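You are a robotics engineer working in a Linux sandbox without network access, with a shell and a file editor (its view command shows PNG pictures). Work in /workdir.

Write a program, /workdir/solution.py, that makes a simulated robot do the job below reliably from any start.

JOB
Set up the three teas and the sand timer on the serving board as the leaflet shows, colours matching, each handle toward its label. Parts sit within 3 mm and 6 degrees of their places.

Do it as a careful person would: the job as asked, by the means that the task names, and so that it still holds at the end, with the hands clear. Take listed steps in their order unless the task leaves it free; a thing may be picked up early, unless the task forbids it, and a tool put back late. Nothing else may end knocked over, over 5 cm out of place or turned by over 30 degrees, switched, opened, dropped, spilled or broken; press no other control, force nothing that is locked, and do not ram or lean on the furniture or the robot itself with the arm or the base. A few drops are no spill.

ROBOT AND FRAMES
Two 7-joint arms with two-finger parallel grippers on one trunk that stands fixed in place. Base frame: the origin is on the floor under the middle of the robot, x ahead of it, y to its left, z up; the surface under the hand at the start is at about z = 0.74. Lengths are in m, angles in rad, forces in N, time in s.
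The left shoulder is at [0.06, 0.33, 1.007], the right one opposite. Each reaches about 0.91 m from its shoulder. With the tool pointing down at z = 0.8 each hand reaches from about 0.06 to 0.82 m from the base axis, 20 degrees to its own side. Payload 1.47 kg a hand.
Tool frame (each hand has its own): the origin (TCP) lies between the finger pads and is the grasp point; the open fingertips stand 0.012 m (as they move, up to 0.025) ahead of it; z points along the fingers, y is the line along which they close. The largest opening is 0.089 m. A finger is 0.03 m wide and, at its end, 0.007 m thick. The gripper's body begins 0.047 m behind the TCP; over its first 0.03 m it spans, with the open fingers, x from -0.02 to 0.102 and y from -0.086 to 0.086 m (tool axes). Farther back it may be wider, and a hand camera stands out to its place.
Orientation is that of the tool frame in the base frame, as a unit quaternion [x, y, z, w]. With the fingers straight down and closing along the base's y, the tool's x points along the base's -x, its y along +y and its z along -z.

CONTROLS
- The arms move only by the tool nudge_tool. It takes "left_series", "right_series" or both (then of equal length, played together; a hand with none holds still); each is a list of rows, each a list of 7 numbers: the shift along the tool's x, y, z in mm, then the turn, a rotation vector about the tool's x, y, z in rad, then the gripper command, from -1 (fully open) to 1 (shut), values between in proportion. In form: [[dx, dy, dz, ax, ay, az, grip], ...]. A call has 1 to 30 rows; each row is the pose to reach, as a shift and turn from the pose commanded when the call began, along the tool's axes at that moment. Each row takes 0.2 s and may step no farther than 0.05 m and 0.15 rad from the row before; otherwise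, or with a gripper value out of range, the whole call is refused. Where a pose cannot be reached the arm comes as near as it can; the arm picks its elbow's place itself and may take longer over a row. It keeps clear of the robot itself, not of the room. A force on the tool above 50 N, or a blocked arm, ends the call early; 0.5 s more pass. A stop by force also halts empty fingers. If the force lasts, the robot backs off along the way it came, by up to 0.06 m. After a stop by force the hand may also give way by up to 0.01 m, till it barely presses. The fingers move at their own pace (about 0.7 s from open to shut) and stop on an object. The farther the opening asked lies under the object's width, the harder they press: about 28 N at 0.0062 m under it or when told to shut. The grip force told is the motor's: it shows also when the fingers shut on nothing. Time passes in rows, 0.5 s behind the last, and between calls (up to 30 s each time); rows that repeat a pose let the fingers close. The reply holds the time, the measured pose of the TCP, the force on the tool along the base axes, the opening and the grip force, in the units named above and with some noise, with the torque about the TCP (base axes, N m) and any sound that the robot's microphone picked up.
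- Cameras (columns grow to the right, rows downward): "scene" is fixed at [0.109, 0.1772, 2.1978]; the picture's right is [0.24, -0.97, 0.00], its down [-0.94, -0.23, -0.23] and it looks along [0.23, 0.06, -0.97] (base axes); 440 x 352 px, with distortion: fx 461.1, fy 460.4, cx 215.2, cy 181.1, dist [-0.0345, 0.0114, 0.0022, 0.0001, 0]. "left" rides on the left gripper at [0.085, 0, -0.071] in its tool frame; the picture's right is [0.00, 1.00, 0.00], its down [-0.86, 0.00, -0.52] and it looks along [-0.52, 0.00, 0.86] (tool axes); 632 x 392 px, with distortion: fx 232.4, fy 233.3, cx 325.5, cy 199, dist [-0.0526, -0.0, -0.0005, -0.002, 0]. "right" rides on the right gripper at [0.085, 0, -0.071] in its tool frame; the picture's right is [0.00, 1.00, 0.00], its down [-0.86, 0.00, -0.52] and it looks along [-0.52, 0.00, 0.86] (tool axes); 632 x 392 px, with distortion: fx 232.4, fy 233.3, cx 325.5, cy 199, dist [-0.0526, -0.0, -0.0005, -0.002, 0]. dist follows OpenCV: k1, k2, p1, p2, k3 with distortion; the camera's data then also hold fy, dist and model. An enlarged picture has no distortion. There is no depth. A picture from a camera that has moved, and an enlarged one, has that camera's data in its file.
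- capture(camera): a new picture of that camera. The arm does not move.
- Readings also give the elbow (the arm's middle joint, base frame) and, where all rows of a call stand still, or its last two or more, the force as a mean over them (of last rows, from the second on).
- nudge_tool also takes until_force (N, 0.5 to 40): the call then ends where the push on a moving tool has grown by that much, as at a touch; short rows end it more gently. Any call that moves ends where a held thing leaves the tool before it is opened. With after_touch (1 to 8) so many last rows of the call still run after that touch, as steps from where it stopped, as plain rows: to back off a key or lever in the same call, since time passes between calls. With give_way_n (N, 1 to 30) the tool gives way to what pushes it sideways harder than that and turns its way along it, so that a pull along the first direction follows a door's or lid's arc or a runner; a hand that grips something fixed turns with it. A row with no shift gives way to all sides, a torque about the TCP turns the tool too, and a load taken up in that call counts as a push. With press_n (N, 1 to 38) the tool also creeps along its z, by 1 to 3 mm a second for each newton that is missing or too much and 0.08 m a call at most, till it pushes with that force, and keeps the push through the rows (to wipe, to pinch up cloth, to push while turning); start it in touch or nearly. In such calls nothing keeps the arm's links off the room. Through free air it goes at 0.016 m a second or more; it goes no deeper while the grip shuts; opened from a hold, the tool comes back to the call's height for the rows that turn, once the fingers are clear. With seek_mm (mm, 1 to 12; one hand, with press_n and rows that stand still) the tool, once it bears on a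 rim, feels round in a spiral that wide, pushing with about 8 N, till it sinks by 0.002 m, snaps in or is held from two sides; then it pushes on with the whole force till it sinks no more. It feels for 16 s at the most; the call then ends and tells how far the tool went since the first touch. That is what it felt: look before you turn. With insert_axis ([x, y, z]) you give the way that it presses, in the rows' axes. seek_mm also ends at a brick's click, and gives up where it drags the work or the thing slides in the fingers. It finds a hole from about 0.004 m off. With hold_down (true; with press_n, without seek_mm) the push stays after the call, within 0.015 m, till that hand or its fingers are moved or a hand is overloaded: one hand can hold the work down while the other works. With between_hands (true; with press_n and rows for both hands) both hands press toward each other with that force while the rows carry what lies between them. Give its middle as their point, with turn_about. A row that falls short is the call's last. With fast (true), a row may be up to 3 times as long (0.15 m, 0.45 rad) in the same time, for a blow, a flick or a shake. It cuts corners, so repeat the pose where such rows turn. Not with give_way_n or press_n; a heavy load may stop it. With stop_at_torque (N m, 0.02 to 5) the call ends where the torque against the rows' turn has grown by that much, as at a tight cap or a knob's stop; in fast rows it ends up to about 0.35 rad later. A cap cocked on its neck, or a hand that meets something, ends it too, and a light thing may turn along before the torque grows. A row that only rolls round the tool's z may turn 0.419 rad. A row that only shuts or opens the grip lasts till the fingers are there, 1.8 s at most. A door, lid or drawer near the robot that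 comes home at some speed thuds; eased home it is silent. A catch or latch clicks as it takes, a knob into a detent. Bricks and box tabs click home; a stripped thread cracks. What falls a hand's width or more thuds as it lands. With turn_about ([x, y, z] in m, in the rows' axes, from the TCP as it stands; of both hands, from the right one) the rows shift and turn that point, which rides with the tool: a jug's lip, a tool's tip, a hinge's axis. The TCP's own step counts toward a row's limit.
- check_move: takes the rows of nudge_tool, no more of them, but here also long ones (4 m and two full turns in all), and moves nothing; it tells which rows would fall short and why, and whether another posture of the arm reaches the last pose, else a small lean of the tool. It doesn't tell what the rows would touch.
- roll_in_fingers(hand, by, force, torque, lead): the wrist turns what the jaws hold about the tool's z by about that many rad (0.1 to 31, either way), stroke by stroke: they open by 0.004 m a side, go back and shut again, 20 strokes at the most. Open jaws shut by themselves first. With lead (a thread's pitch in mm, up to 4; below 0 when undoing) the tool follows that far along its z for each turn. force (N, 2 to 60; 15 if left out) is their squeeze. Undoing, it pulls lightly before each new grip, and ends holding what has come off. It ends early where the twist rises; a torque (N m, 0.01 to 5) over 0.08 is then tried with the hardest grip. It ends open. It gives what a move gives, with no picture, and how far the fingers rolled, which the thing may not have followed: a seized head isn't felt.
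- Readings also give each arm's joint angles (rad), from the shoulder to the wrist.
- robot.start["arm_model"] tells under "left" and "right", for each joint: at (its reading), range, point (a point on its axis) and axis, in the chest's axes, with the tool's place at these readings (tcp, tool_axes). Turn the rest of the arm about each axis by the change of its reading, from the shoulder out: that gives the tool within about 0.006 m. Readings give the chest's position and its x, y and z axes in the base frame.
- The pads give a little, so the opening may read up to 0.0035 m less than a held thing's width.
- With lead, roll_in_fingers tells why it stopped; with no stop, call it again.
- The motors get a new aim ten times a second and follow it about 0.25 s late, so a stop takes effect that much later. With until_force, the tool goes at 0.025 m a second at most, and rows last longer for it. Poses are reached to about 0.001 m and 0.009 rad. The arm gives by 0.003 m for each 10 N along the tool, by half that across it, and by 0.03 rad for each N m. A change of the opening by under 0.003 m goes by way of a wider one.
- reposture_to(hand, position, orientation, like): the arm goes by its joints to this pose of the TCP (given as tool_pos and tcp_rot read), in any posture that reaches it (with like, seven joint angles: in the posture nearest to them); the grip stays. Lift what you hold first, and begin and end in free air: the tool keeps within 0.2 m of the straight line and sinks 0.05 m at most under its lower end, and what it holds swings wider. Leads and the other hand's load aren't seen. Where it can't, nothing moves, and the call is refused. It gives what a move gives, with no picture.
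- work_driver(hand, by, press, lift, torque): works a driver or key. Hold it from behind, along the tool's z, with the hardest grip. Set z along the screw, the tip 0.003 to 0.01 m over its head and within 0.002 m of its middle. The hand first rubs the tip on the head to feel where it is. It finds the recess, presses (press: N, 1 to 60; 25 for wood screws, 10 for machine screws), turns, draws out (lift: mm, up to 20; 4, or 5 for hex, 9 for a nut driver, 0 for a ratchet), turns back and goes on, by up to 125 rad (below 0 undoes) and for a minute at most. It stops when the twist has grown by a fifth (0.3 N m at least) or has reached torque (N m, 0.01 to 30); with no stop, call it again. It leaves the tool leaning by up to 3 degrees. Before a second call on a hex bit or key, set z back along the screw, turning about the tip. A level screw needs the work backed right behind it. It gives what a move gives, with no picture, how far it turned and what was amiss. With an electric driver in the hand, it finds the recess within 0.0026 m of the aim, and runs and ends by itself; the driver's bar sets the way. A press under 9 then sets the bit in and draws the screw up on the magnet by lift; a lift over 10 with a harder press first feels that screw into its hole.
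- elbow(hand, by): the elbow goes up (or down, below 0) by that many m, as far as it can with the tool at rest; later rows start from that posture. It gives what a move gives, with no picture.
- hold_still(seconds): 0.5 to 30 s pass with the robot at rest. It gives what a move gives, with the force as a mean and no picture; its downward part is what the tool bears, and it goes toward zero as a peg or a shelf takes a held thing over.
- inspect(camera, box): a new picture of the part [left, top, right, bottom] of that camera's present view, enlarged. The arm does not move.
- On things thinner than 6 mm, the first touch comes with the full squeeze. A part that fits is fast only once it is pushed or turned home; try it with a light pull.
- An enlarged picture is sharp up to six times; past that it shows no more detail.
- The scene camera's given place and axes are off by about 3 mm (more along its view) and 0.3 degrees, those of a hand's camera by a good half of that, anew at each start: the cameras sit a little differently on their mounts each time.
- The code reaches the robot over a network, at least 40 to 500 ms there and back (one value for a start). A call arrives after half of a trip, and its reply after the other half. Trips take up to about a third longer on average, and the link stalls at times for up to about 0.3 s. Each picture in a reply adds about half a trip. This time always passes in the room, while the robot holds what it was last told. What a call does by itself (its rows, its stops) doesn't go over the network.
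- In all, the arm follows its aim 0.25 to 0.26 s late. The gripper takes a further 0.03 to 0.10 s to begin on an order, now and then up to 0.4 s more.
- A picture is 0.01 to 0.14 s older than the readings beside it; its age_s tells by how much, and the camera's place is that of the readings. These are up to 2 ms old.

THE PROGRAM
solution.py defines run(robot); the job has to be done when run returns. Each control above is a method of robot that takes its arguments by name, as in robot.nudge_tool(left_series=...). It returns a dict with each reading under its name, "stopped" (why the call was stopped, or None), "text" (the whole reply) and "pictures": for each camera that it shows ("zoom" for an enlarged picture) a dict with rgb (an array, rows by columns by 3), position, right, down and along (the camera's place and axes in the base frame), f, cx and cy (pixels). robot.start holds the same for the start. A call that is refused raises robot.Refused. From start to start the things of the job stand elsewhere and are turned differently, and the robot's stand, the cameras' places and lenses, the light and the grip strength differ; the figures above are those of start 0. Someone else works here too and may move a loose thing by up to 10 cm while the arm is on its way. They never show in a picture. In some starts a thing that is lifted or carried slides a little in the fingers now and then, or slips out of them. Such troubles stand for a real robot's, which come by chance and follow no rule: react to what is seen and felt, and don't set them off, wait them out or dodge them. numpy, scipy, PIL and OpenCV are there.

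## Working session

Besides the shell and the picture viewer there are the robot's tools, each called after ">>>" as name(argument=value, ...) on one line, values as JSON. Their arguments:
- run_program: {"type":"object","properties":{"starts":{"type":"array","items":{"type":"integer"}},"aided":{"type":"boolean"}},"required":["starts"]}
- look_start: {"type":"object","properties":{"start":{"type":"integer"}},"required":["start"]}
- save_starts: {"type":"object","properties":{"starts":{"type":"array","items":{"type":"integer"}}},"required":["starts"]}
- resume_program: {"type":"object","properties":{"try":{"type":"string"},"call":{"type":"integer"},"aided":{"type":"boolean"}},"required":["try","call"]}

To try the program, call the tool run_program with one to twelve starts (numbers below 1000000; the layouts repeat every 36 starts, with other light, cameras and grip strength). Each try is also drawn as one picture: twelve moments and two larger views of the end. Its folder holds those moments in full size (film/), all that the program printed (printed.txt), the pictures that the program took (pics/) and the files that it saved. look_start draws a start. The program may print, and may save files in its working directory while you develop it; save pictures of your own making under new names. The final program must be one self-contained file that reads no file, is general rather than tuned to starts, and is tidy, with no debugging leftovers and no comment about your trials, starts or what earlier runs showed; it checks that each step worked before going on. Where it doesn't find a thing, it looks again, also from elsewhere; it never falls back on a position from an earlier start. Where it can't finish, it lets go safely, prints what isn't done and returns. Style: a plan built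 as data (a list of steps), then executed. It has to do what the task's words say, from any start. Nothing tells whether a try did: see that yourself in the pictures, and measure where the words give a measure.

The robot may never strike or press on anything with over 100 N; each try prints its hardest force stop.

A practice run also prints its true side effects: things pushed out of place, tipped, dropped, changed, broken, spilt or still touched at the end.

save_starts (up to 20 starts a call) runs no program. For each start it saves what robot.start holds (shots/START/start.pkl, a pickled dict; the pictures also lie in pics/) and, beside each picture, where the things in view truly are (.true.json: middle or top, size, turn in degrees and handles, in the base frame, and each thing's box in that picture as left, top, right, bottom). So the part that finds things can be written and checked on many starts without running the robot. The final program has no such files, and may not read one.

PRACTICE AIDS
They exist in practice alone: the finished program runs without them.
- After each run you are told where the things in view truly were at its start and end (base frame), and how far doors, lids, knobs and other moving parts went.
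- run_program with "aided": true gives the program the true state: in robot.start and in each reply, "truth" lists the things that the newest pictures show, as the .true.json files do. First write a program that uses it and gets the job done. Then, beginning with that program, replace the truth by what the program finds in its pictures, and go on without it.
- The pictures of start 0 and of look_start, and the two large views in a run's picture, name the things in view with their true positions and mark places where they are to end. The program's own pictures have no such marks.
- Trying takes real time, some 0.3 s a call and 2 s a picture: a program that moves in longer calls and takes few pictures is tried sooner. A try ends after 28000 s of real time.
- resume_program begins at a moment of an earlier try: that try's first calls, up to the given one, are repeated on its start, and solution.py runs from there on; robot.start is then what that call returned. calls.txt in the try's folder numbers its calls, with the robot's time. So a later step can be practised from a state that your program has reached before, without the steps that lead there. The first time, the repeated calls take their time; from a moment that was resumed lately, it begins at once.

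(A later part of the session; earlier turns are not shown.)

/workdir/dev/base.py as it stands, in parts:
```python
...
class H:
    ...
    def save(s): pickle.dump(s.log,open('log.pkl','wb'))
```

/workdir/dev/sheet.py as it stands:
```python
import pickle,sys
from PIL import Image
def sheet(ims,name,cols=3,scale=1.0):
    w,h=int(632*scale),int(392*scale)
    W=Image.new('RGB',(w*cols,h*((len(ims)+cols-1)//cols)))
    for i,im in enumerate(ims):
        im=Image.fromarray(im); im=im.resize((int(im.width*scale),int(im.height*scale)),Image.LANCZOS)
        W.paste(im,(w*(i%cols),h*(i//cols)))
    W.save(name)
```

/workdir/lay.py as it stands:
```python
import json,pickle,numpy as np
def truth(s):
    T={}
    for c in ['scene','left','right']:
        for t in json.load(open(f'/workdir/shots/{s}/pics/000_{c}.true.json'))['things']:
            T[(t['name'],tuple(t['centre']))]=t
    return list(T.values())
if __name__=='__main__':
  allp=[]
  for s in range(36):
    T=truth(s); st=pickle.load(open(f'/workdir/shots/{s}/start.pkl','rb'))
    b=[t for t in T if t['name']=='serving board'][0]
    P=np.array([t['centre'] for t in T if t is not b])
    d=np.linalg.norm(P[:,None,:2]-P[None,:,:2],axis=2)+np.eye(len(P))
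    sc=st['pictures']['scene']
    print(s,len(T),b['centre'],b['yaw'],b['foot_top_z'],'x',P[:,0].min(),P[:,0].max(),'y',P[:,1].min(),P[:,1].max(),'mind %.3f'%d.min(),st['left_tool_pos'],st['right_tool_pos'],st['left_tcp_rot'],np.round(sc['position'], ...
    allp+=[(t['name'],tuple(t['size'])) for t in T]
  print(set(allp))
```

```bash
cd /workdir; cat src/40_planning.py src/50_arm.py
```

```text
# ---------------------------------------------------------------- planning grasps and routes

SHOULDERS = {"left": np.array([0.06, 0.33, 1.007]), "right": np.array([0.06, -0.33, 1.007])}
UPPER_ARM, FOREARM, FOREARM_SKEW = 0.2977, 0.3512, 12.75 * DEG
WRIST_BACK, WRIST_ASIDE, WRIST_NEAREST, WRIST_REACH = 0.247, 0.076, 0.21, 0.634
PARKING, HANDS_APART, TRUNK_APART = {"left": (0.36, 0.58), "right": (0.36, -0.58)}, 0.26, 0.25
MOST_TWIST, MOST_TILT, LEAST_BEND = 150 * DEG, 62 * DEG, 22 * DEG
CRUISE_Z = TABLE_Z + 0.115
ROUTE_MARGIN, TABLE_MARGIN = 16 * MM, 5 * MM
LAST_RESORT = 10.0
CLOSENESS_COSTS = {2 * MM: np.inf, 4 * MM: LAST_RESORT, 8 * MM: 1.0, ROUTE_MARGIN: 0.3}
TILTS = np.array([0, 5, 10, 15, 20, 25, 30, 35, 40, 45, 50, 55, -5, -10, -15, -20]) * DEG
LYING_TILTS = np.r_[40:70:5, 70:111:10, -35:-70:-5, -70:-111:-10] * DEG
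RELAY_COST = 1.5


@dataclass(frozen=True)
class Grip:
    """Where a kind of part is held: its width there, and the band of heights that the pads may cover."""
    width: float
    low: float
    high: float
    tilt_cost: float

    @property
    def approach(self):
        return self.width + 16 * MM

    @property
    def release(self):
        return self.width + 10 * MM


GRIPS = {"holder": Grip(58 * MM, 30 * MM, 62 * MM, 2.0), "glass": Grip(57.5 * MM, 68 * MM, 98 * MM, 2.0),
         "strainer": Grip(52 * MM, 50 * MM, 59 * MM, 4.0), "lid": Grip(14 * MM, 14 * MM, 27 * MM, 4.0),
         "timer": Grip(32 * MM, 54 * MM, 76 * MM, 3.0)}


def attitude(azimuth, tilt):
    """The tool pointing down with its camera toward the azimuth, the fingers leaning that way by the tilt."""
    return frame(turn=EZ * azimuth) @ frame(turn=EX * np.pi) @ frame(turn=EY * tilt)


def azimuth_of(hand):
    return np.arctan2(hand[..., 0, 1], -hand[..., 1, 1])


def tilt_of(hand):
    return np.arctan2(hand[..., 2, 0], -hand[..., 2, 2])


@functools.cache
def grasp_in_part(kind, tilt):
    """The tool's pose in a part's frame that puts the part's axis through the middle of the pads' cover."""
    grip, turned = GRIPS[kind], attitude(0, tilt)
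    tip = fingertip(grip.width)
    pad = apply(turned, grid((-15 * MM, 0, tip - 36 * MM), (15 * MM, 0, tip), 0.5 * MM))
    rise = grip.low - pad[:, 2].min()
    return shifted(turned, (-pad[pad[:, 2] + rise < grip.high, 0].mean(), 0, rise))


@functools.cache
def hand_skin(*openings):
    """Points all over the hand, at these openings, and over the wrist behind it."""
    boxes = np.unique(np.vstack([hand_boxes(opening) for opening in openings]), axis=0)
    faces = [points[np.isclose(points[:, None], box).any(axis=(1, 2))]
             for box in boxes for points in [grid(*box, 9 * MM if box[0, 2] > -0.06 else 14 * MM)]]
    return np.vstack(faces + [circle(0.052, -back, 16)[:, :3] for back in np.arange(0.16, 0.31, 0.025)])


def flange_of(hands):
    return hands[..., :3, 3] - WRIST_BACK * hands[..., :3, 2]


def wrist_of(hands, side):
    flange = flange_of(hands)
    inward = np.cross(np.cross(hands[..., :3, 2], SHOULDERS[side] - flange), hands[..., :3, 2])
    return flange + WRIST_ASIDE * unit(inward)


def stretch_of(hands, side):
    return norm(wrist_of(hands, side) - SHOULDERS[side])


def bend_of(hands, side):
    """The angle by which the tool points below the forearm, with the elbow up; near zero the wrist would flip."""
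    span = wrist_of(hands, side) - SHOULDERS[side]
    stretch = norm(span)
    at_wrist = np.arccos(np.clip((FOREARM ** 2 + stretch ** 2 - UPPER_ARM ** 2) / (2 * FOREARM * stretch), -1, 1))
    pitch = (np.arcsin(span[..., 2] / stretch) - at_wrist - FOREARM_SKEW)[..., None]
    outward, tool = unit(span * (1, 1, 0)), hands[..., :3, 2]
    along = ((outward * np.cos(pitch) + EZ * np.sin(pitch)) * tool).sum(axis=-1)
    above = ((EZ * np.cos(pitch) - outward * np.sin(pitch)) * tool).sum(axis=-1)
    return np.where(above < 0.05, np.arccos(along), 0)


def strain_of(hands, side):
    """What tool poses cost for lying near, or a little beyond, the limits that the arm is kept within."""
    stretch, (twist, tilt) = stretch_of(hands, side), np.abs(polar(hands, side)[3:])
    flange = flange_of(hands)
    apart = norm(flange[..., :2] - np.multiply(PARKING[side], (1, -1)))
    excess = np.max([(stretch - WRIST_REACH) / (8 * MM), (WRIST_NEAREST - stretch) / (15 * MM),
                     (HANDS_APART - apart) / (20 * MM), (TRUNK_APART - flange[..., 0]) / (30 * MM),
                     (twist - MOST_TWIST) / (12 * DEG), (tilt - MOST_TILT) / (12 * DEG),
                     (LEAST_BEND - bend_of(hands, side)) / (7 * DEG)], axis=0)
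    ease = 0.03 * twist ** 2 + 15 * (stretch - 0.61).clip(0)
    return np.where(excess < 1, ease + LAST_RESORT * (excess > 0.1), np.inf)


def polar(hands, side):
    """The tool's distance and bearing from the shoulder, its height, its twist from that bearing and its tilt."""
    x, y, _ = np.moveaxis(hands[..., :3, 3] - SHOULDERS[side], -1, 0)
    bearing = np.arctan2(y, x)
    return np.array([np.hypot(x, y), bearing, hands[..., 2, 3], wrap(azimuth_of(hands) - bearing), tilt_of(hands)])


def from_polar(side, distance, bearing, height, twist, tilt):
    """The tool's pose for such figures, drawn in toward the shoulder where it would be out of reach."""
    outward = np.array([np.cos(bearing), np.sin(bearing), 0])
    hand = shifted(attitude(bearing + twist, tilt), SHOULDERS[side] * (1, 1, 0) + distance * outward + height * EZ)
    for _ in range(3):
        hand = shifted(hand, -outward * max(stretch_of(hand, side) - WRIST_REACH, 0))
    return hand


def body_points(hands, side, skin):
    """The skin carried by each tool pose, and the underside of the forearm."""
    wrists = wrist_of(hands, side)
    back = unit(SHOULDERS[side] - wrists)
    axes = np.stack([back, unit(np.cross(EZ, back)), np.broadcast_to(EZ, back.shape)], axis=1)
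    along, across = grid((-0.05, -0.05), (0.3, 0.05), 0.02).T
    forearm = np.c_[along, across, -np.sqrt(0.055 ** 2 - across ** 2)] @ axes + wrists[:, None]
    carried = skin @ hands[:, :3, :3].swapaxes(1, 2) + hands[:, None, :3, 3]
    return np.concatenate([carried, forearm], axis=1, dtype=np.float32)


class Terrain:
    """The height of the things over each cell of the table."""
    CELL = 2 * MM
    CORNER, SHAPE = (0.1, -0.75), (530, 880)

    def __init__(self, things):
        self.heights, self.widened = np.zeros(self.SHAPE, np.float32), {}
        for thing in things:
            points = thing.points()
            np.maximum.at(self.heights, self.cells(points), points[:, 2].astype(np.float32))

    def cells(self, points):
        return tuple(((points[..., i] - self.CORNER[i]) / self.CELL).astype(int).clip(0, self.SHAPE[i] - 1)
                     for i in (0, 1))

    def intrusion(self, points, margin):
        """How far each set of points has to rise to keep that margin from all things, and clear of the table."""
        if margin not in self.widened:
            disc = cv2.getStructuringElement(cv2.MORPH_ELLIPSE, (2 * round(margin / self.CELL) + 1,) * 2)
            self.widened[margin] = np.maximum(cv2.dilate(self.heights, disc) + margin, TABLE_Z + TABLE_MARGIN)
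        return (self.widened[margin][self.cells(points)] - points[..., 2]).max(axis=-1)

    def room(self, points):
        """The distance from points on the table to the nearest thing."""
        free = (self.heights == 0).astype(np.uint8)
        return cv2.distanceTransform(free, cv2.DIST_L2, 5)[self.cells(points)] * self.CELL


def hover_rise(hands, side, skin, terrain):
    """How far tool poses have to rise before they may move sideways."""
    points = body_points(hands, side, skin)
    return np.maximum(terrain.intrusion(points, ROUTE_MARGIN), CRUISE_Z - points[..., 2].min(axis=1)).clip(0)


def stance_costs(hands, side, part, things):
    """What it costs to hold a part, where it stands or is to stand, from each of the tool poses."""
    grip = GRIPS[part.kind]
    terrain = Terrain([thing for thing in things if not shares_axis(thing, part)])
    costs = strain_of(hands, side)
    usable = np.flatnonzero(np.isfinite(costs))
    if len(usable):
        points = body_points(hands[usable], side, hand_skin(grip.width, grip.approach))
        intrusions = {margin: terrain.intrusion(points, margin) for margin in CLOSENESS_COSTS}
        lowest = part.points(40)
        rise = max(Terrain(things).intrusion(lowest, ROUTE_MARGIN) + 10 * MM, CRUISE_Z - lowest[:, 2].min())
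        raised = hands[usable].copy()
        raised[:, 2, 3] += np.maximum(intrusions[ROUTE_MARGIN], rise)
        costs[usable] = np.maximum(costs[usable], strain_of(raised, side))
        for margin, cost in CLOSENESS_COSTS.items():
            costs[usable[intrusions[margin] > 0]] += cost
    return costs


def shares_axis(thing, part):
    return thing.kind in GRIPS and norm((thing.foot - part.foot)[:2]) < 15 * MM


def grasp_table(side, part, tilts, things):
    """The grasps of a part by tilt and azimuth, as tool poses in its frame, and their costs."""
    turns = np.array([upright((0, 0, 0), azimuth) for azimuth in AZIMUTHS])
    hands = part.pose @ np.array([turns @ grasp_in_part(part.kind, tilt) for tilt in tilts])
    if part.lies:
        points = body_points(hands.reshape(-1, 4, 4), side, hand_skin(GRIPS[part.kind].width))
        hands[..., 2, 3] += (Terrain(things).intrusion(points, 4 * MM) + MM).clip(0, 13 * MM).reshape(hands.shape[:2])
    costs = stance_costs(hands.reshape(-1, 4, 4), side, part, things).reshape(hands.shape[:2])
    costs[np.abs(hands[..., 2, 1]) > 6 * DEG] = np.inf
    if part.kind == "holder":
        beside_handle = np.abs(np.cos(AZIMUTHS))
        costs += np.where(beside_handle < 0.65, 0.6 * beside_handle ** 2, np.inf)
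    return inverse(part.pose) @ hands, costs + GRIPS[part.kind].tilt_cost / 2 * tilts[:, None] ** 2


@dataclass
class Transfer:
    """One arm takes a part with a grasp (a tool pose in the part's frame) and sets it down at a goal."""
    cost: float
    side: str
    part: Thing
    grasp: np.ndarray
    goal: Thing


def cheapest(transfers):
    return min(transfers, key=lambda transfer: transfer.cost)


def plan_transfer(part, goal, things):
    """The cheapest way for either arm to bring a part to the goal; a holder keeps to the goal's yaw."""
    others = [thing for thing in things if thing is not part]
    tilts, transfers = LYING_TILTS if part.lies else TILTS, []
    for side in SHOULDERS:
        grasps, costs = grasp_table(side, part, tilts, others)
        if np.isfinite(costs).any():
            setting = grasp_table(side, goal, tilts, others)[1]
            costs += setting if part.kind == "holder" else setting.min(axis=1, keepdims=True)
        best = np.unravel_index(np.argmin(costs), costs.shape)
        transfers.append(Transfer(costs[best], side, part, grasps[best], goal))
    return cheapest(transfers)


def free_spots(things, table, near, count=4):
    """Roomy places on the known part of the table (a convex outline) that lie close to all the given points."""
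    spots = np.array([(*spot, TABLE_Z) for spot in grid(*TABLE_AREA, 0.015)
                      if cv2.pointPolygonTest(table, tuple(spot), False) > 0])
    room = Terrain(things).room(spots)
    far = np.max([norm((spots - point)[:, :2]) for point in near], axis=0)
    worth = np.where(room > 0.045, np.minimum(room, 0.085) - (far - 0.62).clip(0) - 0.02 * far, -np.inf)
    chosen = []
    while len(chosen) < count and np.isfinite(worth.max()):
        chosen.append(spots[np.argmax(worth)])
        worth[norm(spots - chosen[-1]) < 0.05] = -np.inf
    return chosen


def stops(part, spots):
    """The part put down at the spots: first upright, then, if it lies, on its side."""
    poses = [upright(spot, yaw) for spot in spots for yaw in np.arange(8 if part.kind == "holder" else 1) * 45 * DEG]
    poses += [lying(part.kind, spot, heading) for spot in spots for heading in AZIMUTHS[4::9] if part.lies]
    return map(part.at, poses)


def plan_relay(part, goal, things, table):
    """The cheapest way to bring a part to a free spot from which it can go on to the goal.

    A lying part that can't be stood up from where it lies is laid down at a spot where it can.
    """
    others = [thing for thing in things if thing is not part]
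    best, terrain = Transfer(np.inf, "left", part, np.eye(4), goal), Terrain(others)
    ends = [min(SHOULDERS.values(), key=lambda shoulder: norm(shoulder - end.foot)) for end in (part, goal)]
    for stop in stops(part, free_spots(others, table, ends + [SHOULDERS["left"]])):
        extra = RELAY_COST * (4 if stop.lies else 1)
        if extra < best.cost and terrain.intrusion(stop.points(7) + EZ * 6 * MM, 10 * MM) <= 0:
            first = plan_transfer(part, stop, things)
            if first.cost + extra < best.cost:
                onward = stop.at(upright((*stop.middle[:2], TABLE_Z))) if stop.lies else goal
                first.cost += extra + plan_transfer(stop, onward, others).cost
                best = cheapest([best, first])
    return best


def plan_route(side, start, goal, skin, terrain):
    """Tool poses that lead from one hovering pose to another, rising over what lies between; None if none do."""
    ends = np.array([polar(start, side), polar(goal, side)])
    shares = np.linspace(0, 1, 41)
    for lift in np.arange(0, 0.3, 0.015):
        raised = ends + (0, 0, lift, 0, 0)
        corners = np.vstack([ends[0], raised, ends[1]])
        figures = np.transpose([np.interp(shares, (0, 0.1, 0.9, 1), column) for column in corners.T])
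        route = np.array([from_polar(side, *row) for row in figures])
        across = route[4:-4]
        if bend_of(across, side).min() > 0.6 * LEAST_BEND and \
                terrain.intrusion(body_points(across, side, skin), ROUTE_MARGIN - 2 * MM).max() <= 0:
            return [*route[1:-1], goal]
    return None


# ---------------------------------------------------------------- the arms

TOUCH = 3


class Setback(Exception):
    """Something did not go as planned; the step may be tried again."""


def shake(pose, other):
    """The distance and the angle between two poses."""
    between = inverse(pose) @ other
    return norm(between[:3, 3]), norm(turn_of(between))


def blend(pose, other, share):
    between = inverse(pose) @ other
    return pose @ frame(share * between[:3, 3], share * turn_of(between))


def eased(path, pace):
    """Poses, one for each row, that run along the path at up to that pace, starting and ending gently."""
    lengths = [max(distance / pace, angle / 0.13, 1e-6) for distance, angle in map(shake, path, path[1:])]
    marks = np.r_[0, np.cumsum(lengths)]
    time = np.linspace(0, 1, int(1.5 * marks[-1]) + 3)[1:]
    places = np.interp(marks[-1] * time ** 2 * (3 - 2 * time), marks, np.arange(len(path)))
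    pieces = np.minimum(places.astype(int), len(path) - 2)
    return [blend(path[piece], path[piece + 1], place - piece) for piece, place in zip(pieces, places)]


class Arm:
    """One arm with its gripper and camera. aim is the pose last commanded, pose the one measured."""

    def __init__(self, robot, side):
        self.robot, self.side = robot, side
        self.read(robot.start)
        self.aim, self.grip, self.camera = self.pose, -1.0, Camera()
        self.lens = View(robot.start["pictures"][side], Camera(), self.opening)
        self.part = self.hold = self.dropped = None

    def read(self, reply):
        turn = Rotation.from_quat(reply[f"{self.side}_tcp_rot"]).as_rotvec()
        self.pose, self.opening = frame(reply[f"{self.side}_tool_pos"], turn), reply[f"{self.side}_width"]
        self.joints = reply[f"{self.side}_joint angles"]
        self.reply = reply  #DBG

    @property
    def load(self):
        """The held part, where it is now."""
        return self.part.at(self.pose @ self.hold)

    @property
    def skin(self):
        """Points all over the hand and what it holds, in the tool frame."""
        hand = hand_skin(round(self.opening, 2))
        return np.vstack([hand, apply(self.hold, self.part.shape.skin[::30])]) if self.part else hand

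    def command(self, control, **arguments):
        """Calls one of the robot's controls; reads from the reply where the arm is and whether it kept its load."""
        try:
            reply = getattr(self.robot, control)(**arguments)
        except self.robot.Refused as refusal:
            raise Setback(f"the {self.side} arm refuses: {refusal}") from refusal
        self.read(reply)
        if self.part and self.opening < GRIPS[self.part.kind].width - 8 * MM:
            self.aim, self.dropped, self.part = self.pose, self.load, None
            raise Setback(f"the {self.dropped} slipped out of the fingers")
        return reply

    def series(self, poses):
        steps = [inverse(self.aim) @ pose for pose in poses]
        return {f"{self.side}_series": [[*map(float, np.r_[step[:3, 3] / MM, turn_of(step)]), self.grip]
                                        for step in steps]}

    def can_follow(self, path):
        reply = self.robot.check_move(**self.series(path))
        if f"{self.side} hand would fall short" in reply: debug('SHORT', reply['text'][:400])  #DBG
        return f"{self.side} hand would fall short" not in reply

    def follow(self, path, pace=0.04, **stop):
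        """Moves through the poses; tells whether it got to the end without being stopped."""
        poses = eased([self.aim, *path], pace)
        for chunk in np.array_split(poses, -(-len(poses) // 30)):
            reply = self.command("nudge_tool", **self.series(chunk), **stop)
            distance, angle = shake(self.pose, chunk[-1])
            if reply["stopped"] or distance > 8 * MM or angle > 3 * DEG:
                if not stop or 'as asked' not in str(reply['stopped']): debug('STOP', reply['stopped'], distance, angle, reply[f'{self.side}_joint angles'], reply['text'][:300])  #DBG
                self.aim = self.pose
                return False
            self.aim = blend(chunk[-1], self.pose, 0.2)
        return True

    def move(self, *path, pace=0.04, **stop):
        if not self.follow(path, pace, **stop):
            raise Setback(f"the {self.side} arm was stopped on its way")

    def set_opening(self, opening):
        self.grip = float(np.clip(1 - 2 * opening / MAX_OPENING, -1, 1))
        self.command("nudge_tool", **self.series([self.aim] * 3))

    def reposture(self, goal):
        """Goes to a pose in the plain posture: the elbow up, in the upright plane through the wrist."""
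        _, bearing, _, twist, _ = polar(goal, self.side)
        sign = np.sign(SHOULDERS[self.side][1])
        _, lean, swing, elbow, _, wrist, _ = self.joints
        like = [-sign * bearing, lean * np.cos(swing), 0, elbow, 0, abs(wrist), sign * twist]
        self.command("reposture_to", hand=self.side, position=goal[:3, 3].tolist(), like=[*map(float, like)],
                     orientation=Rotation.from_rotvec(turn_of(goal)).as_quat().tolist())
        self.aim = blend(goal, self.pose, 0.5)

    def cruise(self, route):
        """Follows a route through free air, in legs between which the elbow's drift is taken back."""
        change = np.abs(polar(route[-1], self.side) - polar(self.aim, self.side))
        for leg in np.array_split(route, int((change / (0.25, 0.8, 1, 0.8, 0.6)).max()) + 1):
            if not self.can_follow(leg[::-3][::-1]):
                raise Setback(f"the {self.side} arm can't follow its route")
            self.move(*leg)
            if abs(self.joints[2]) > 18 * DEG:
                self.reposture(self.aim)

    def look(self, points=None):
        """A picture: the whole view, or the part of it that holds the points, enlarged."""
        if points is None:
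            picture = self.robot.capture(camera=self.side)["pictures"][self.side]
        else:
            pixels = self.lens.project(apply(self.lens.hand @ inverse(self.pose), points)).clip(0, self.lens.size)
            low, high = pixels.min(axis=0), pixels.max(axis=0)
            size = np.clip(((high - low + 16) / self.lens.size).max(), 1 / 5, 1) * self.lens.size
            corner = np.clip((low + high - size) / 2, 0, self.lens.size - size)
            box = np.r_[corner, corner + size].astype(int).tolist()
            picture = self.robot.inspect(camera=self.side, box=box)["pictures"]["zoom"]
        view = View(picture, self.camera, self.opening)
        self.camera.compare(view.given, self.pose)
        self.pose = view.hand
        return view
```

```bash
cd /workdir; cat runs/026_start109/printed.txt; ls runs/026_start109; ls runs/026_start109/pics | grep png | tr '\n' ' '; echo; cat dev/common.py; cat dev/show.py; cat dev/ed.py
```

```text
glass on ring 2: the glass slipped out of the fingers
glass on ring 2: the glass is not where it was
glass on ring 2: the glass is not where it was
glass on ring 2: the glass is not where it was
glass on ring 2: the glass is not where it was
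glass on ring 2: the glass is not where it was
not done: glass on ring 2
not done: glass on ring 3
not done: black strainer on ring 1
not done: green strainer on ring 2
not done: pink strainer on ring 3
not done: black lid on ring 1
not done: green lid on ring 2
not done: pink lid on ring 3
not done: timer on ring 4
calls.txt
film
film.png
pics
printed.txt
solution.py
000_left.png 000_right.png 000_scene.png 012_zoom.png 018_zoom.png 022_zoom.png 025_zoom.png 035_zoom.png 040_zoom.png 044_zoom.png 048_zoom.png 055_zoom.png 064_zoom.png 068_zoom.png 077_zoom.png 091_zoom.png 099_zoom.png 102_zoom.png 112_zoom.png 122_left.png 125_zoom.png 130_zoom.png 133_zoom.png 138_zoom.png 145_zoom.png 147_zoom.png 157_left.png 159_zoom.png 164_zoom.png 172_zoom.png 177_zoom.png 184_zoom.png 186_zoom.png 198_right.png 201_zoom.png 205_zoom.png 209_zoom.png 213_zoom.png 220_zoom.png 222_zoom.png 231_left.png 233_zoom.png 238_zoom.png 242_zoom.png 247_zoom.png 253_zoom.png 259_left.png 261_zoom.png 270_zoom.png 273_zoom.png 281_zoom.png 287_zoom.png 290_zoom.png 293_zoom.png 300_zoom.png 307_zoom.png 310_zoom.png 313_zoom.png 325_left.png 328_zoom.png 332_zoom.png 342_zoom.png 347_zoom.png 350_zoom.png 354_zoom.png 362_zoom.png 367_zoom.png 370_zoom.png 373_zoom.png 387_left.png 390_zoom.png 393_zoom.png 404_zoom.png 409_zoom.png 412_zoom.png 415_zoom.png 423_zoom.png 429_zoom.png 432_zoom.png 435_zoom.png 448_left.png 451_zoom.png 454_zoom.png 465_zoom.png 470_zoom.png 473_zoom.png 476_zoom.png 484_zoom.png 489_zoom.png 492_zoom.png 496_zoom.png 509_left.png 512_zoom.png 515_zoom.png 525_zoom.png 530_zoom.png 533_zoom.png 536_zoom.png 545_zoom.png 550_zoom.png 553_zoom.png 556_zoom.png 569_left.png 572_zoom.png 575_zoom.png 
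import os,sys,glob,pickle,json,time
sys.path.insert(0,'/workdir')
exec(''.join(open(f).read() for f in sorted(glob.glob('/workdir/src/*.py'))))
from lay import truth
from sheet import sheet
np.set_printoptions(suppress=True,linewidth=170,precision=4)
KIND={'glass holder':'holder','tea glass':'glass','sand timer':'timer','serving board':'board','tea leaflet':'leaflet'}
def as_thing(t):
    n=t['name']; k=KIND.get(n,'lid' if 'lid' in n else 'strainer'); a=np.radians(t['yaw'])
    p=np.array([*t['centre'][:2],t['foot_top_z'][0]]); T=upright(p,a)
    if k=='holder': T=T@frame([0,.0153,0])
    if k=='leaflet': T=T@frame([0,-.0965,0])
    return Thing(k,T,n.split()[0] if k in('lid','strainer') else None)
def true_things(s): return [as_thing(t) for t in truth(s%36)]
def log_hand(l): c=l['cam']; return frame(l['r'][c+'_tool_pos'],Rotation.from_quat(l['r'][c+'_tcp_rot']).as_rotvec())
def draw(view,things,others=(),s=1,gain=1.5):
    im=cv2.resize(np.clip(view.rgb*gain,0,255).astype('u1'),None,fx=s,fy=s,interpolation=cv2.INTER_CUBIC)
    for t in things:
        o=Outline(view,t,[x for x in others if x is not t],(lambda e:np.vstack([t.shape.edges(e),t.shape.handle_edges(e)])) if t.kind=='holder' else None)
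        for p in o.pixels: cv2.circle(im,tuple(np.round(((p+.5)*s-.5)*16).astype(int)),10,(0,255,255),-1,cv2.LINE_AA,4)
    return im
from PIL import Image
class Run:
    def __init__(s,d):
        d=sorted(glob.glob(f'/workdir/runs/{d}*'))[0]; P=pickle.load(open(d+'/log.pkl','rb')); s.log=P['log']; s.mounts={k:v.copy() for k,v in P['mounts'].items()}; s.dir=d
        s.files=[f for f in sorted(glob.glob(d+'/pics/*.png'),key=lambda f:int(f.split('/')[-1].split('_')[0])) if '/000_' not in f]
        assert len(s.files)==len(s.log),(len(s.files),len(s.log))
        s.cams={k:Camera() for k in s.mounts}
        for l in s.log: s.cams[l['cam']].compare(given_pose(l['pic']),log_hand(l))
        if os.path.exists(d+'/mounts.pkl'): s.mounts=pickle.load(open(d+'/mounts.pkl','rb'))
        for k in s.cams: s.cams[k].mount=s.mounts[k]
    def view(s,p):
        l=s.log[p-1]; l['pic']['rgb']=np.array(Image.open(s.files[p-1]).convert('RGB')); return View(l['pic'],s.cams[l['cam']],l['r'][l['cam']+'_width'])
    def things(s,p): return [Thing(*t) for t in s.log[p-1]['things']]
    def load(s,p): return [Thing(*t) for t in s.log[p-1]['load']]
    def truth(s,p):
        T=s.log[p-1]['truth']; return T['things'] if isinstance(T,dict) else T
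from common import *
def show(items,path='/workdir/v/a.png',cols=2,gain=1.2):
    ims=[]
    for R,p,mark in items:
        v=R.view(p); T=R.things(p); L=R.load(p)
        im=draw(v,(L+[t for t in T if t and t.kind in mark]) if mark is not None else [],[t for t in T+L if t],gain=gain)
        ims.append(cv2.resize(im,(632,392)))
    while len(ims)%cols: ims.append(ims[0]*0)
    Image.fromarray(np.vstack([np.hstack(ims[i:i+cols]) for i in range(0,len(ims),cols)])).save(path)
if __name__=='__main__':
    R=Run(sys.argv[1]); show([(R,int(a.rstrip('m')),('holder','glass','strainer','lid','timer','board') if a.endswith('m') else None) for a in sys.argv[2:]])
def sub(f,a,b,n=1):
    s=open(f).read(); assert s.count(a)>=1,(f,a); assert n!=1 or s.count(a)==1,(f,a,s.count(a)); open(f,'w').write(s.replace(a,b))
def between(f,a,b,new):
    s=open(f).read(); i=s.index(a); j=s.index(b,i); open(f,'w').write(s[:i]+new+s[j:])
G,V,F,P,A,J=['/workdir/src/%s.py'%n for n in '10_geometry 20_vision 30_finding 40_planning 50_arm 60_job'.split()]
```

```bash
cd /workdir; cat dev/hook.py; cat dev/inject.py; cat dev/inj2.py; ls dev
```

```text
import pickle, time, traceback, builtins
np.set_printoptions(suppress=True, linewidth=200, precision=2)
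LOG, LINES, STATE = [], [], {'calls': 0, 'truth': None, 'clock': 0}
def fmt(a):
    if isinstance(a, np.ndarray) and a.size <= 3 and np.abs(a).max() < 1 and np.abs(a).max() > .7: return np.array2string(a, precision=3)
    return str(a)
def debug(*a, level=1):
    LINES.append('%s[c%d p%d t%.0f] ' % (' ' if level > 1 else '', STATE['calls'], len(LOG), STATE['clock']) + ' '.join(map(fmt, a)))
def print(*a):
    builtins.print('[c%d p%d]' % (STATE['calls'], len(LOG)), *a); debug('PRINT', *a)
NAMES = {'holder': 'glass holder', 'glass': 'tea glass', 'timer': 'sand timer', 'board': 'serving board'}
def note_truth(tag, part):
    T = STATE['truth']
    if not T: return
    T = T['things'] if isinstance(T, dict) else T
    name = NAMES.get(part.kind) or f"{part.colour} strainer" + (' lid' if part.kind == 'lid' else '')
    c = apply(part.pose, [0, -.0153 * (part.kind == 'holder'), part.shape.height / 2])
    T = [t for t in T if t['name'] == name]
    if T:
        t = min(T, key=lambda t: norm(t['centre'] - c))
        debug('      truth', tag, 'est-true', (c - t['centre']) / MM, 'tilt', t['tilt'], 'yaw %.1f' % (wrap(yaw_of(part.pose) - t['yaw'] * DEG) / DEG) if part.kind == 'holder' else '')
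class Spy:
    def __init__(s, robot): s.robot = robot; s.start = robot.start; s.Refused = robot.Refused; s.last = robot.start
    def __getattr__(s, name):
        def call(**kw):
            r = getattr(s.robot, name)(**kw); STATE['calls'] += 1
            if 'clock' in r: STATE['clock'] = r['clock']
            if 'left_tool_pos' in r: s.last = r
            if r.get('pictures'):
                STATE['truth'] = r.get('truth'); pic = dict(list(r['pictures'].values())[0]); pic.pop('rgb')
                LOG.append(dict(cam=kw.get('camera'), call=STATE['calls'], pic=pic, truth=r.get('truth'), r={k: v for k, v in s.last.items() if k.startswith(('left', 'right'))},
                                things=[(t.kind, t.pose.copy(), t.colour) for t in STATE['table'].things if t] if 'table' in STATE else [],
                                load=[(a.part.kind, a.pose @ a.hold, a.part.colour) for a in STATE['table'].arms.values() if a.part] if 'table' in STATE else []))
            for k in ('sound', 'sounds'):
                if r.get(k): debug('SOUND', r[k])
            if name == 'nudge_tool' and any(w in r['text'] for w in ('thud', 'left the', 'slip', 'click', 'crack')): debug('TEXT', [l for l in r['text'].split('\n') if not l.startswith(('left_', 'right_', 'clock', 'chest'))])
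            return r
        return call
_init = Table.__init__
def _spy_init(self, robot): _init(self, robot); STATE['table'] = self
Table.__init__ = _spy_init
_run = run
def run(robot):
    t0 = time.process_time()
    try: _run(Spy(robot))
    except Exception: print(traceback.format_exc()[-400:]); debug(traceback.format_exc())
    finally:
        debug('cpu', time.process_time() - t0)
        open('debug.txt', 'w').write('\n'.join(LINES) + '\n')
        pickle.dump(dict(log=LOG, mounts={s: a.camera.mount for s, a in STATE['table'].arms.items()}), open('log.pkl', 'wb'))


INJ = {'todo': None}
def _slip(table, arm, mode, rng):
    start = arm.aim
    if mode == 'tip':
        a = (48 * DEG - abs(tilt_of(start))) * (-1 if polar(start, arm.side)[3] ** 2 < 2 and tilt_of(start) < .2 else np.sign(tilt_of(start) + 1e-3))
        arm.follow([start @ frame(turn=EY * a)])
        arm.follow([shifted(arm.aim, -EZ * min(.085, arm.load.foot[2] - .77))], .02, until_force=3)
    rows = arm.series([arm.aim] * 6)
    for row in rows[arm.side + '_series']: row[6] = 1 - 2 * (arm.opening + .006) / MAX_OPENING
    arm.robot.nudge_tool(**rows)
    part, arm.part = arm.part, None; g = arm.grip; arm.grip = rows[arm.side + '_series'][0][6]
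    if mode == 'tip': arm.follow([shifted(arm.aim, EZ * (start[2, 3] - arm.aim[2, 3])), start])
    arm.part = part
    debug('INJECT', mode, part); arm.set_opening(0)
_take, _seat, _exec, _perform = Table.take, Table.find_seat, execute, Table.perform
def perform(self, step):
    INJ['step'] = step; return _perform(self, step)
def _mode(table):
    if INJ['todo'] is None:
        INJ['rng'] = rng = np.random.default_rng(int(table.board.foot[0] * 1e5))
        INJ['todo'] = pick(rng)
    return INJ['todo'].get((INJ['step'].kind, INJ['step'].ring))
def _done(): del INJ['todo'][INJ['step'].kind, INJ['step'].ring]
def take(self, transfer):
    arm = _take(self, transfer); mode = _mode(self)
    if mode in ('tip', 'drop'): _done(); _slip(self, arm, mode, INJ['rng'])
    return arm
def find_seat(self, arm, step, turn):
    mode = _mode(self); rng = INJ['rng']
    if mode in ('seat', 'aside'):
        _done(); hand = self.goal(step).pose @ turn @ inverse(arm.hold)
        aside = hand[:3, 1] * np.sign(hand[:3, 1] @ (arm.pose - hand)[:3, 3]) * (rng.uniform(.02, .07) if mode == 'aside' else .003)
        self.travel(arm, self.near_hover(arm, shifted(hand, aside)))
        _slip(self, arm, mode, rng)
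    return _seat(self, arm, step, turn)
def execute(table, plan):
    failed = []
    while left := _exec(table, plan):
        failed.append(left[0]); print('GIVE UP', left[0]); plan = [s for s in left if s.ring != left[0].ring]
        if any(a.part for a in table.arms.values()): break
    return failed
Table.take, Table.find_seat, Table.perform = take, find_seat, perform
def pick(rng):
    r = rng.permutation(3)
    return {('glass', r[0]): 'tip', ('strainer', r[1]): str(rng.choice(['tip', 'aside', 'seat'])),
            ('lid', r[2]): str(rng.choice(['aside', 'seat'])), ('timer', 3): str(rng.choice(['tip', 'aside']))}
_stops, FORCED = stops, set()
def stops(part, spots):
    if part.lies and part.kind not in FORCED:
        FORCED.add(part.kind); return [s for s in _stops(part, spots) if s.lies]
    return _stops(part, spots)
base.py
bundle.py
cal.py
collect.py
common.py
dropall.py
drops.py
ed.py
elb.py
final_026.txt
geo.py
geo2.py
grid.py
grid2.py
hand.py
hfit.py
hook.py
inj1.py
inj2.py
inject.py
judge.py
piv.py
rel.py
rims.py
rims2.py
sheet.py
show.py
slides.py
slip.py
summ.py
t1.py
t10.py
t11.py
t12.py
t13.py
t14.py
t15.py
t16.py
t17.py
t18.py
t19.py
t2.py
t20.py
t21.py
t22.py
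t23.py
t24.py
t25.py
t26.py
t27.py
t28.py
t29.py
t3.py
t30.py
t31.py
t32.py
t33.py
t34.py
t35.py
t36.py
t37.py
t4.py
t5.py
t6.py
t6b.py
t7.py
t8.py
t9.py
```

```bash
cd /workdir; cat runs/026_start109/pics/281_zoom.json; echo; cat runs/026_start109/pics/259_left.json; echo; sed -n 1,60p runs/026_start109/calls.txt | cut -c1-150; python - <<'E'
from PIL import Image
import numpy as np
d='runs/026_start109/pics/'
fs=['259_left','261_zoom','270_zoom','273_zoom','287_zoom','325_left']
ims=[np.array(Image.open(d+f+'.png').convert('RGB').resize((632,392))) for f in fs]
Image.fromarray(np.vstack([np.hstack(ims[i:i+2]) for i in (0,2,4)])).save('v/a.png')
E
```

```text
{"position": [0.4599, 0.2997, 1.2414], "right": [0.0017, -1.0, 0.0042], "down": [-0.9612, -0.0004, 0.2758], "along": [-0.2758, -0.0045, -0.9612], "f": 369.6, "cx": 317.8, "cy": 344.7, "age_s": 0.053}
{"position": [0.8044, 0.098, 0.9687], "right": [-0.3369, -0.9415, 0.0004], "down": [-0.9045, 0.3237, 0.278], "along": [-0.2618, 0.0933, -0.9606], "f": 232.4, "cx": 325.5, "cy": 199.0, "fy": 233.3, "dist": [-0.0526, -0.0, -0.0005, -0.002, 0], "model": "radial", "age_s": 0.054}
1 2.0 s nudge_tool
2 4.8 s reposture_to
3 6.3 s nudge_tool
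4 9.2 s reposture_to
5 9.5 s check_move
6 11.6 s nudge_tool
7 11.7 s check_move
8 13.8 s nudge_tool
9 15.6 s reposture_to
10 15.8 s inspect
11 16.1 s check_move
12 18.1 s nudge_tool
13 18.3 s check_move
14 20.4 s nudge_tool
15 20.5 s inspect
16 20.9 s check_move
17 24.0 s nudge_tool
18 24.1 s inspect
19 24.5 s check_move
20 27.6 s nudge_tool
21 27.7 s inspect
22 28.1 s check_move
23 29.8 s nudge_tool
24 30.0 s check_move
25 32.1 s nudge_tool
26 32.3 s check_move
27 34.3 s nudge_tool
28 36.2 s reposture_to
29 36.4 s inspect
30 36.7 s check_move
31 38.7 s nudge_tool
32 38.9 s check_move
33 41.0 s nudge_tool
34 41.1 s inspect
35 41.5 s check_move
36 44.6 s nudge_tool
37 44.7 s inspect
38 45.1 s check_move
39 48.0 s nudge_tool
40 48.1 s inspect
41 78.3 s check_move
42 81.0 s nudge_tool
43 81.2 s check_move
44 83.8 s nudge_tool
45 84.0 s inspect
46 84.8 s check_move
47 87.2 s nudge_tool
48 87.4 s check_move
49 90.2 s nudge_tool
50 90.4 s check_move
51 92.6 s nudge_tool
52 93.9 s reposture_to
53 94.0 s inspect
54 94.6 s check_move
55 97.3 s nudge_tool
56 97.4 s inspect
57 98.1 s check_move
58 100.5 s nudge_tool
59 100.7 s check_move
60 103.6 s nudge_tool
```

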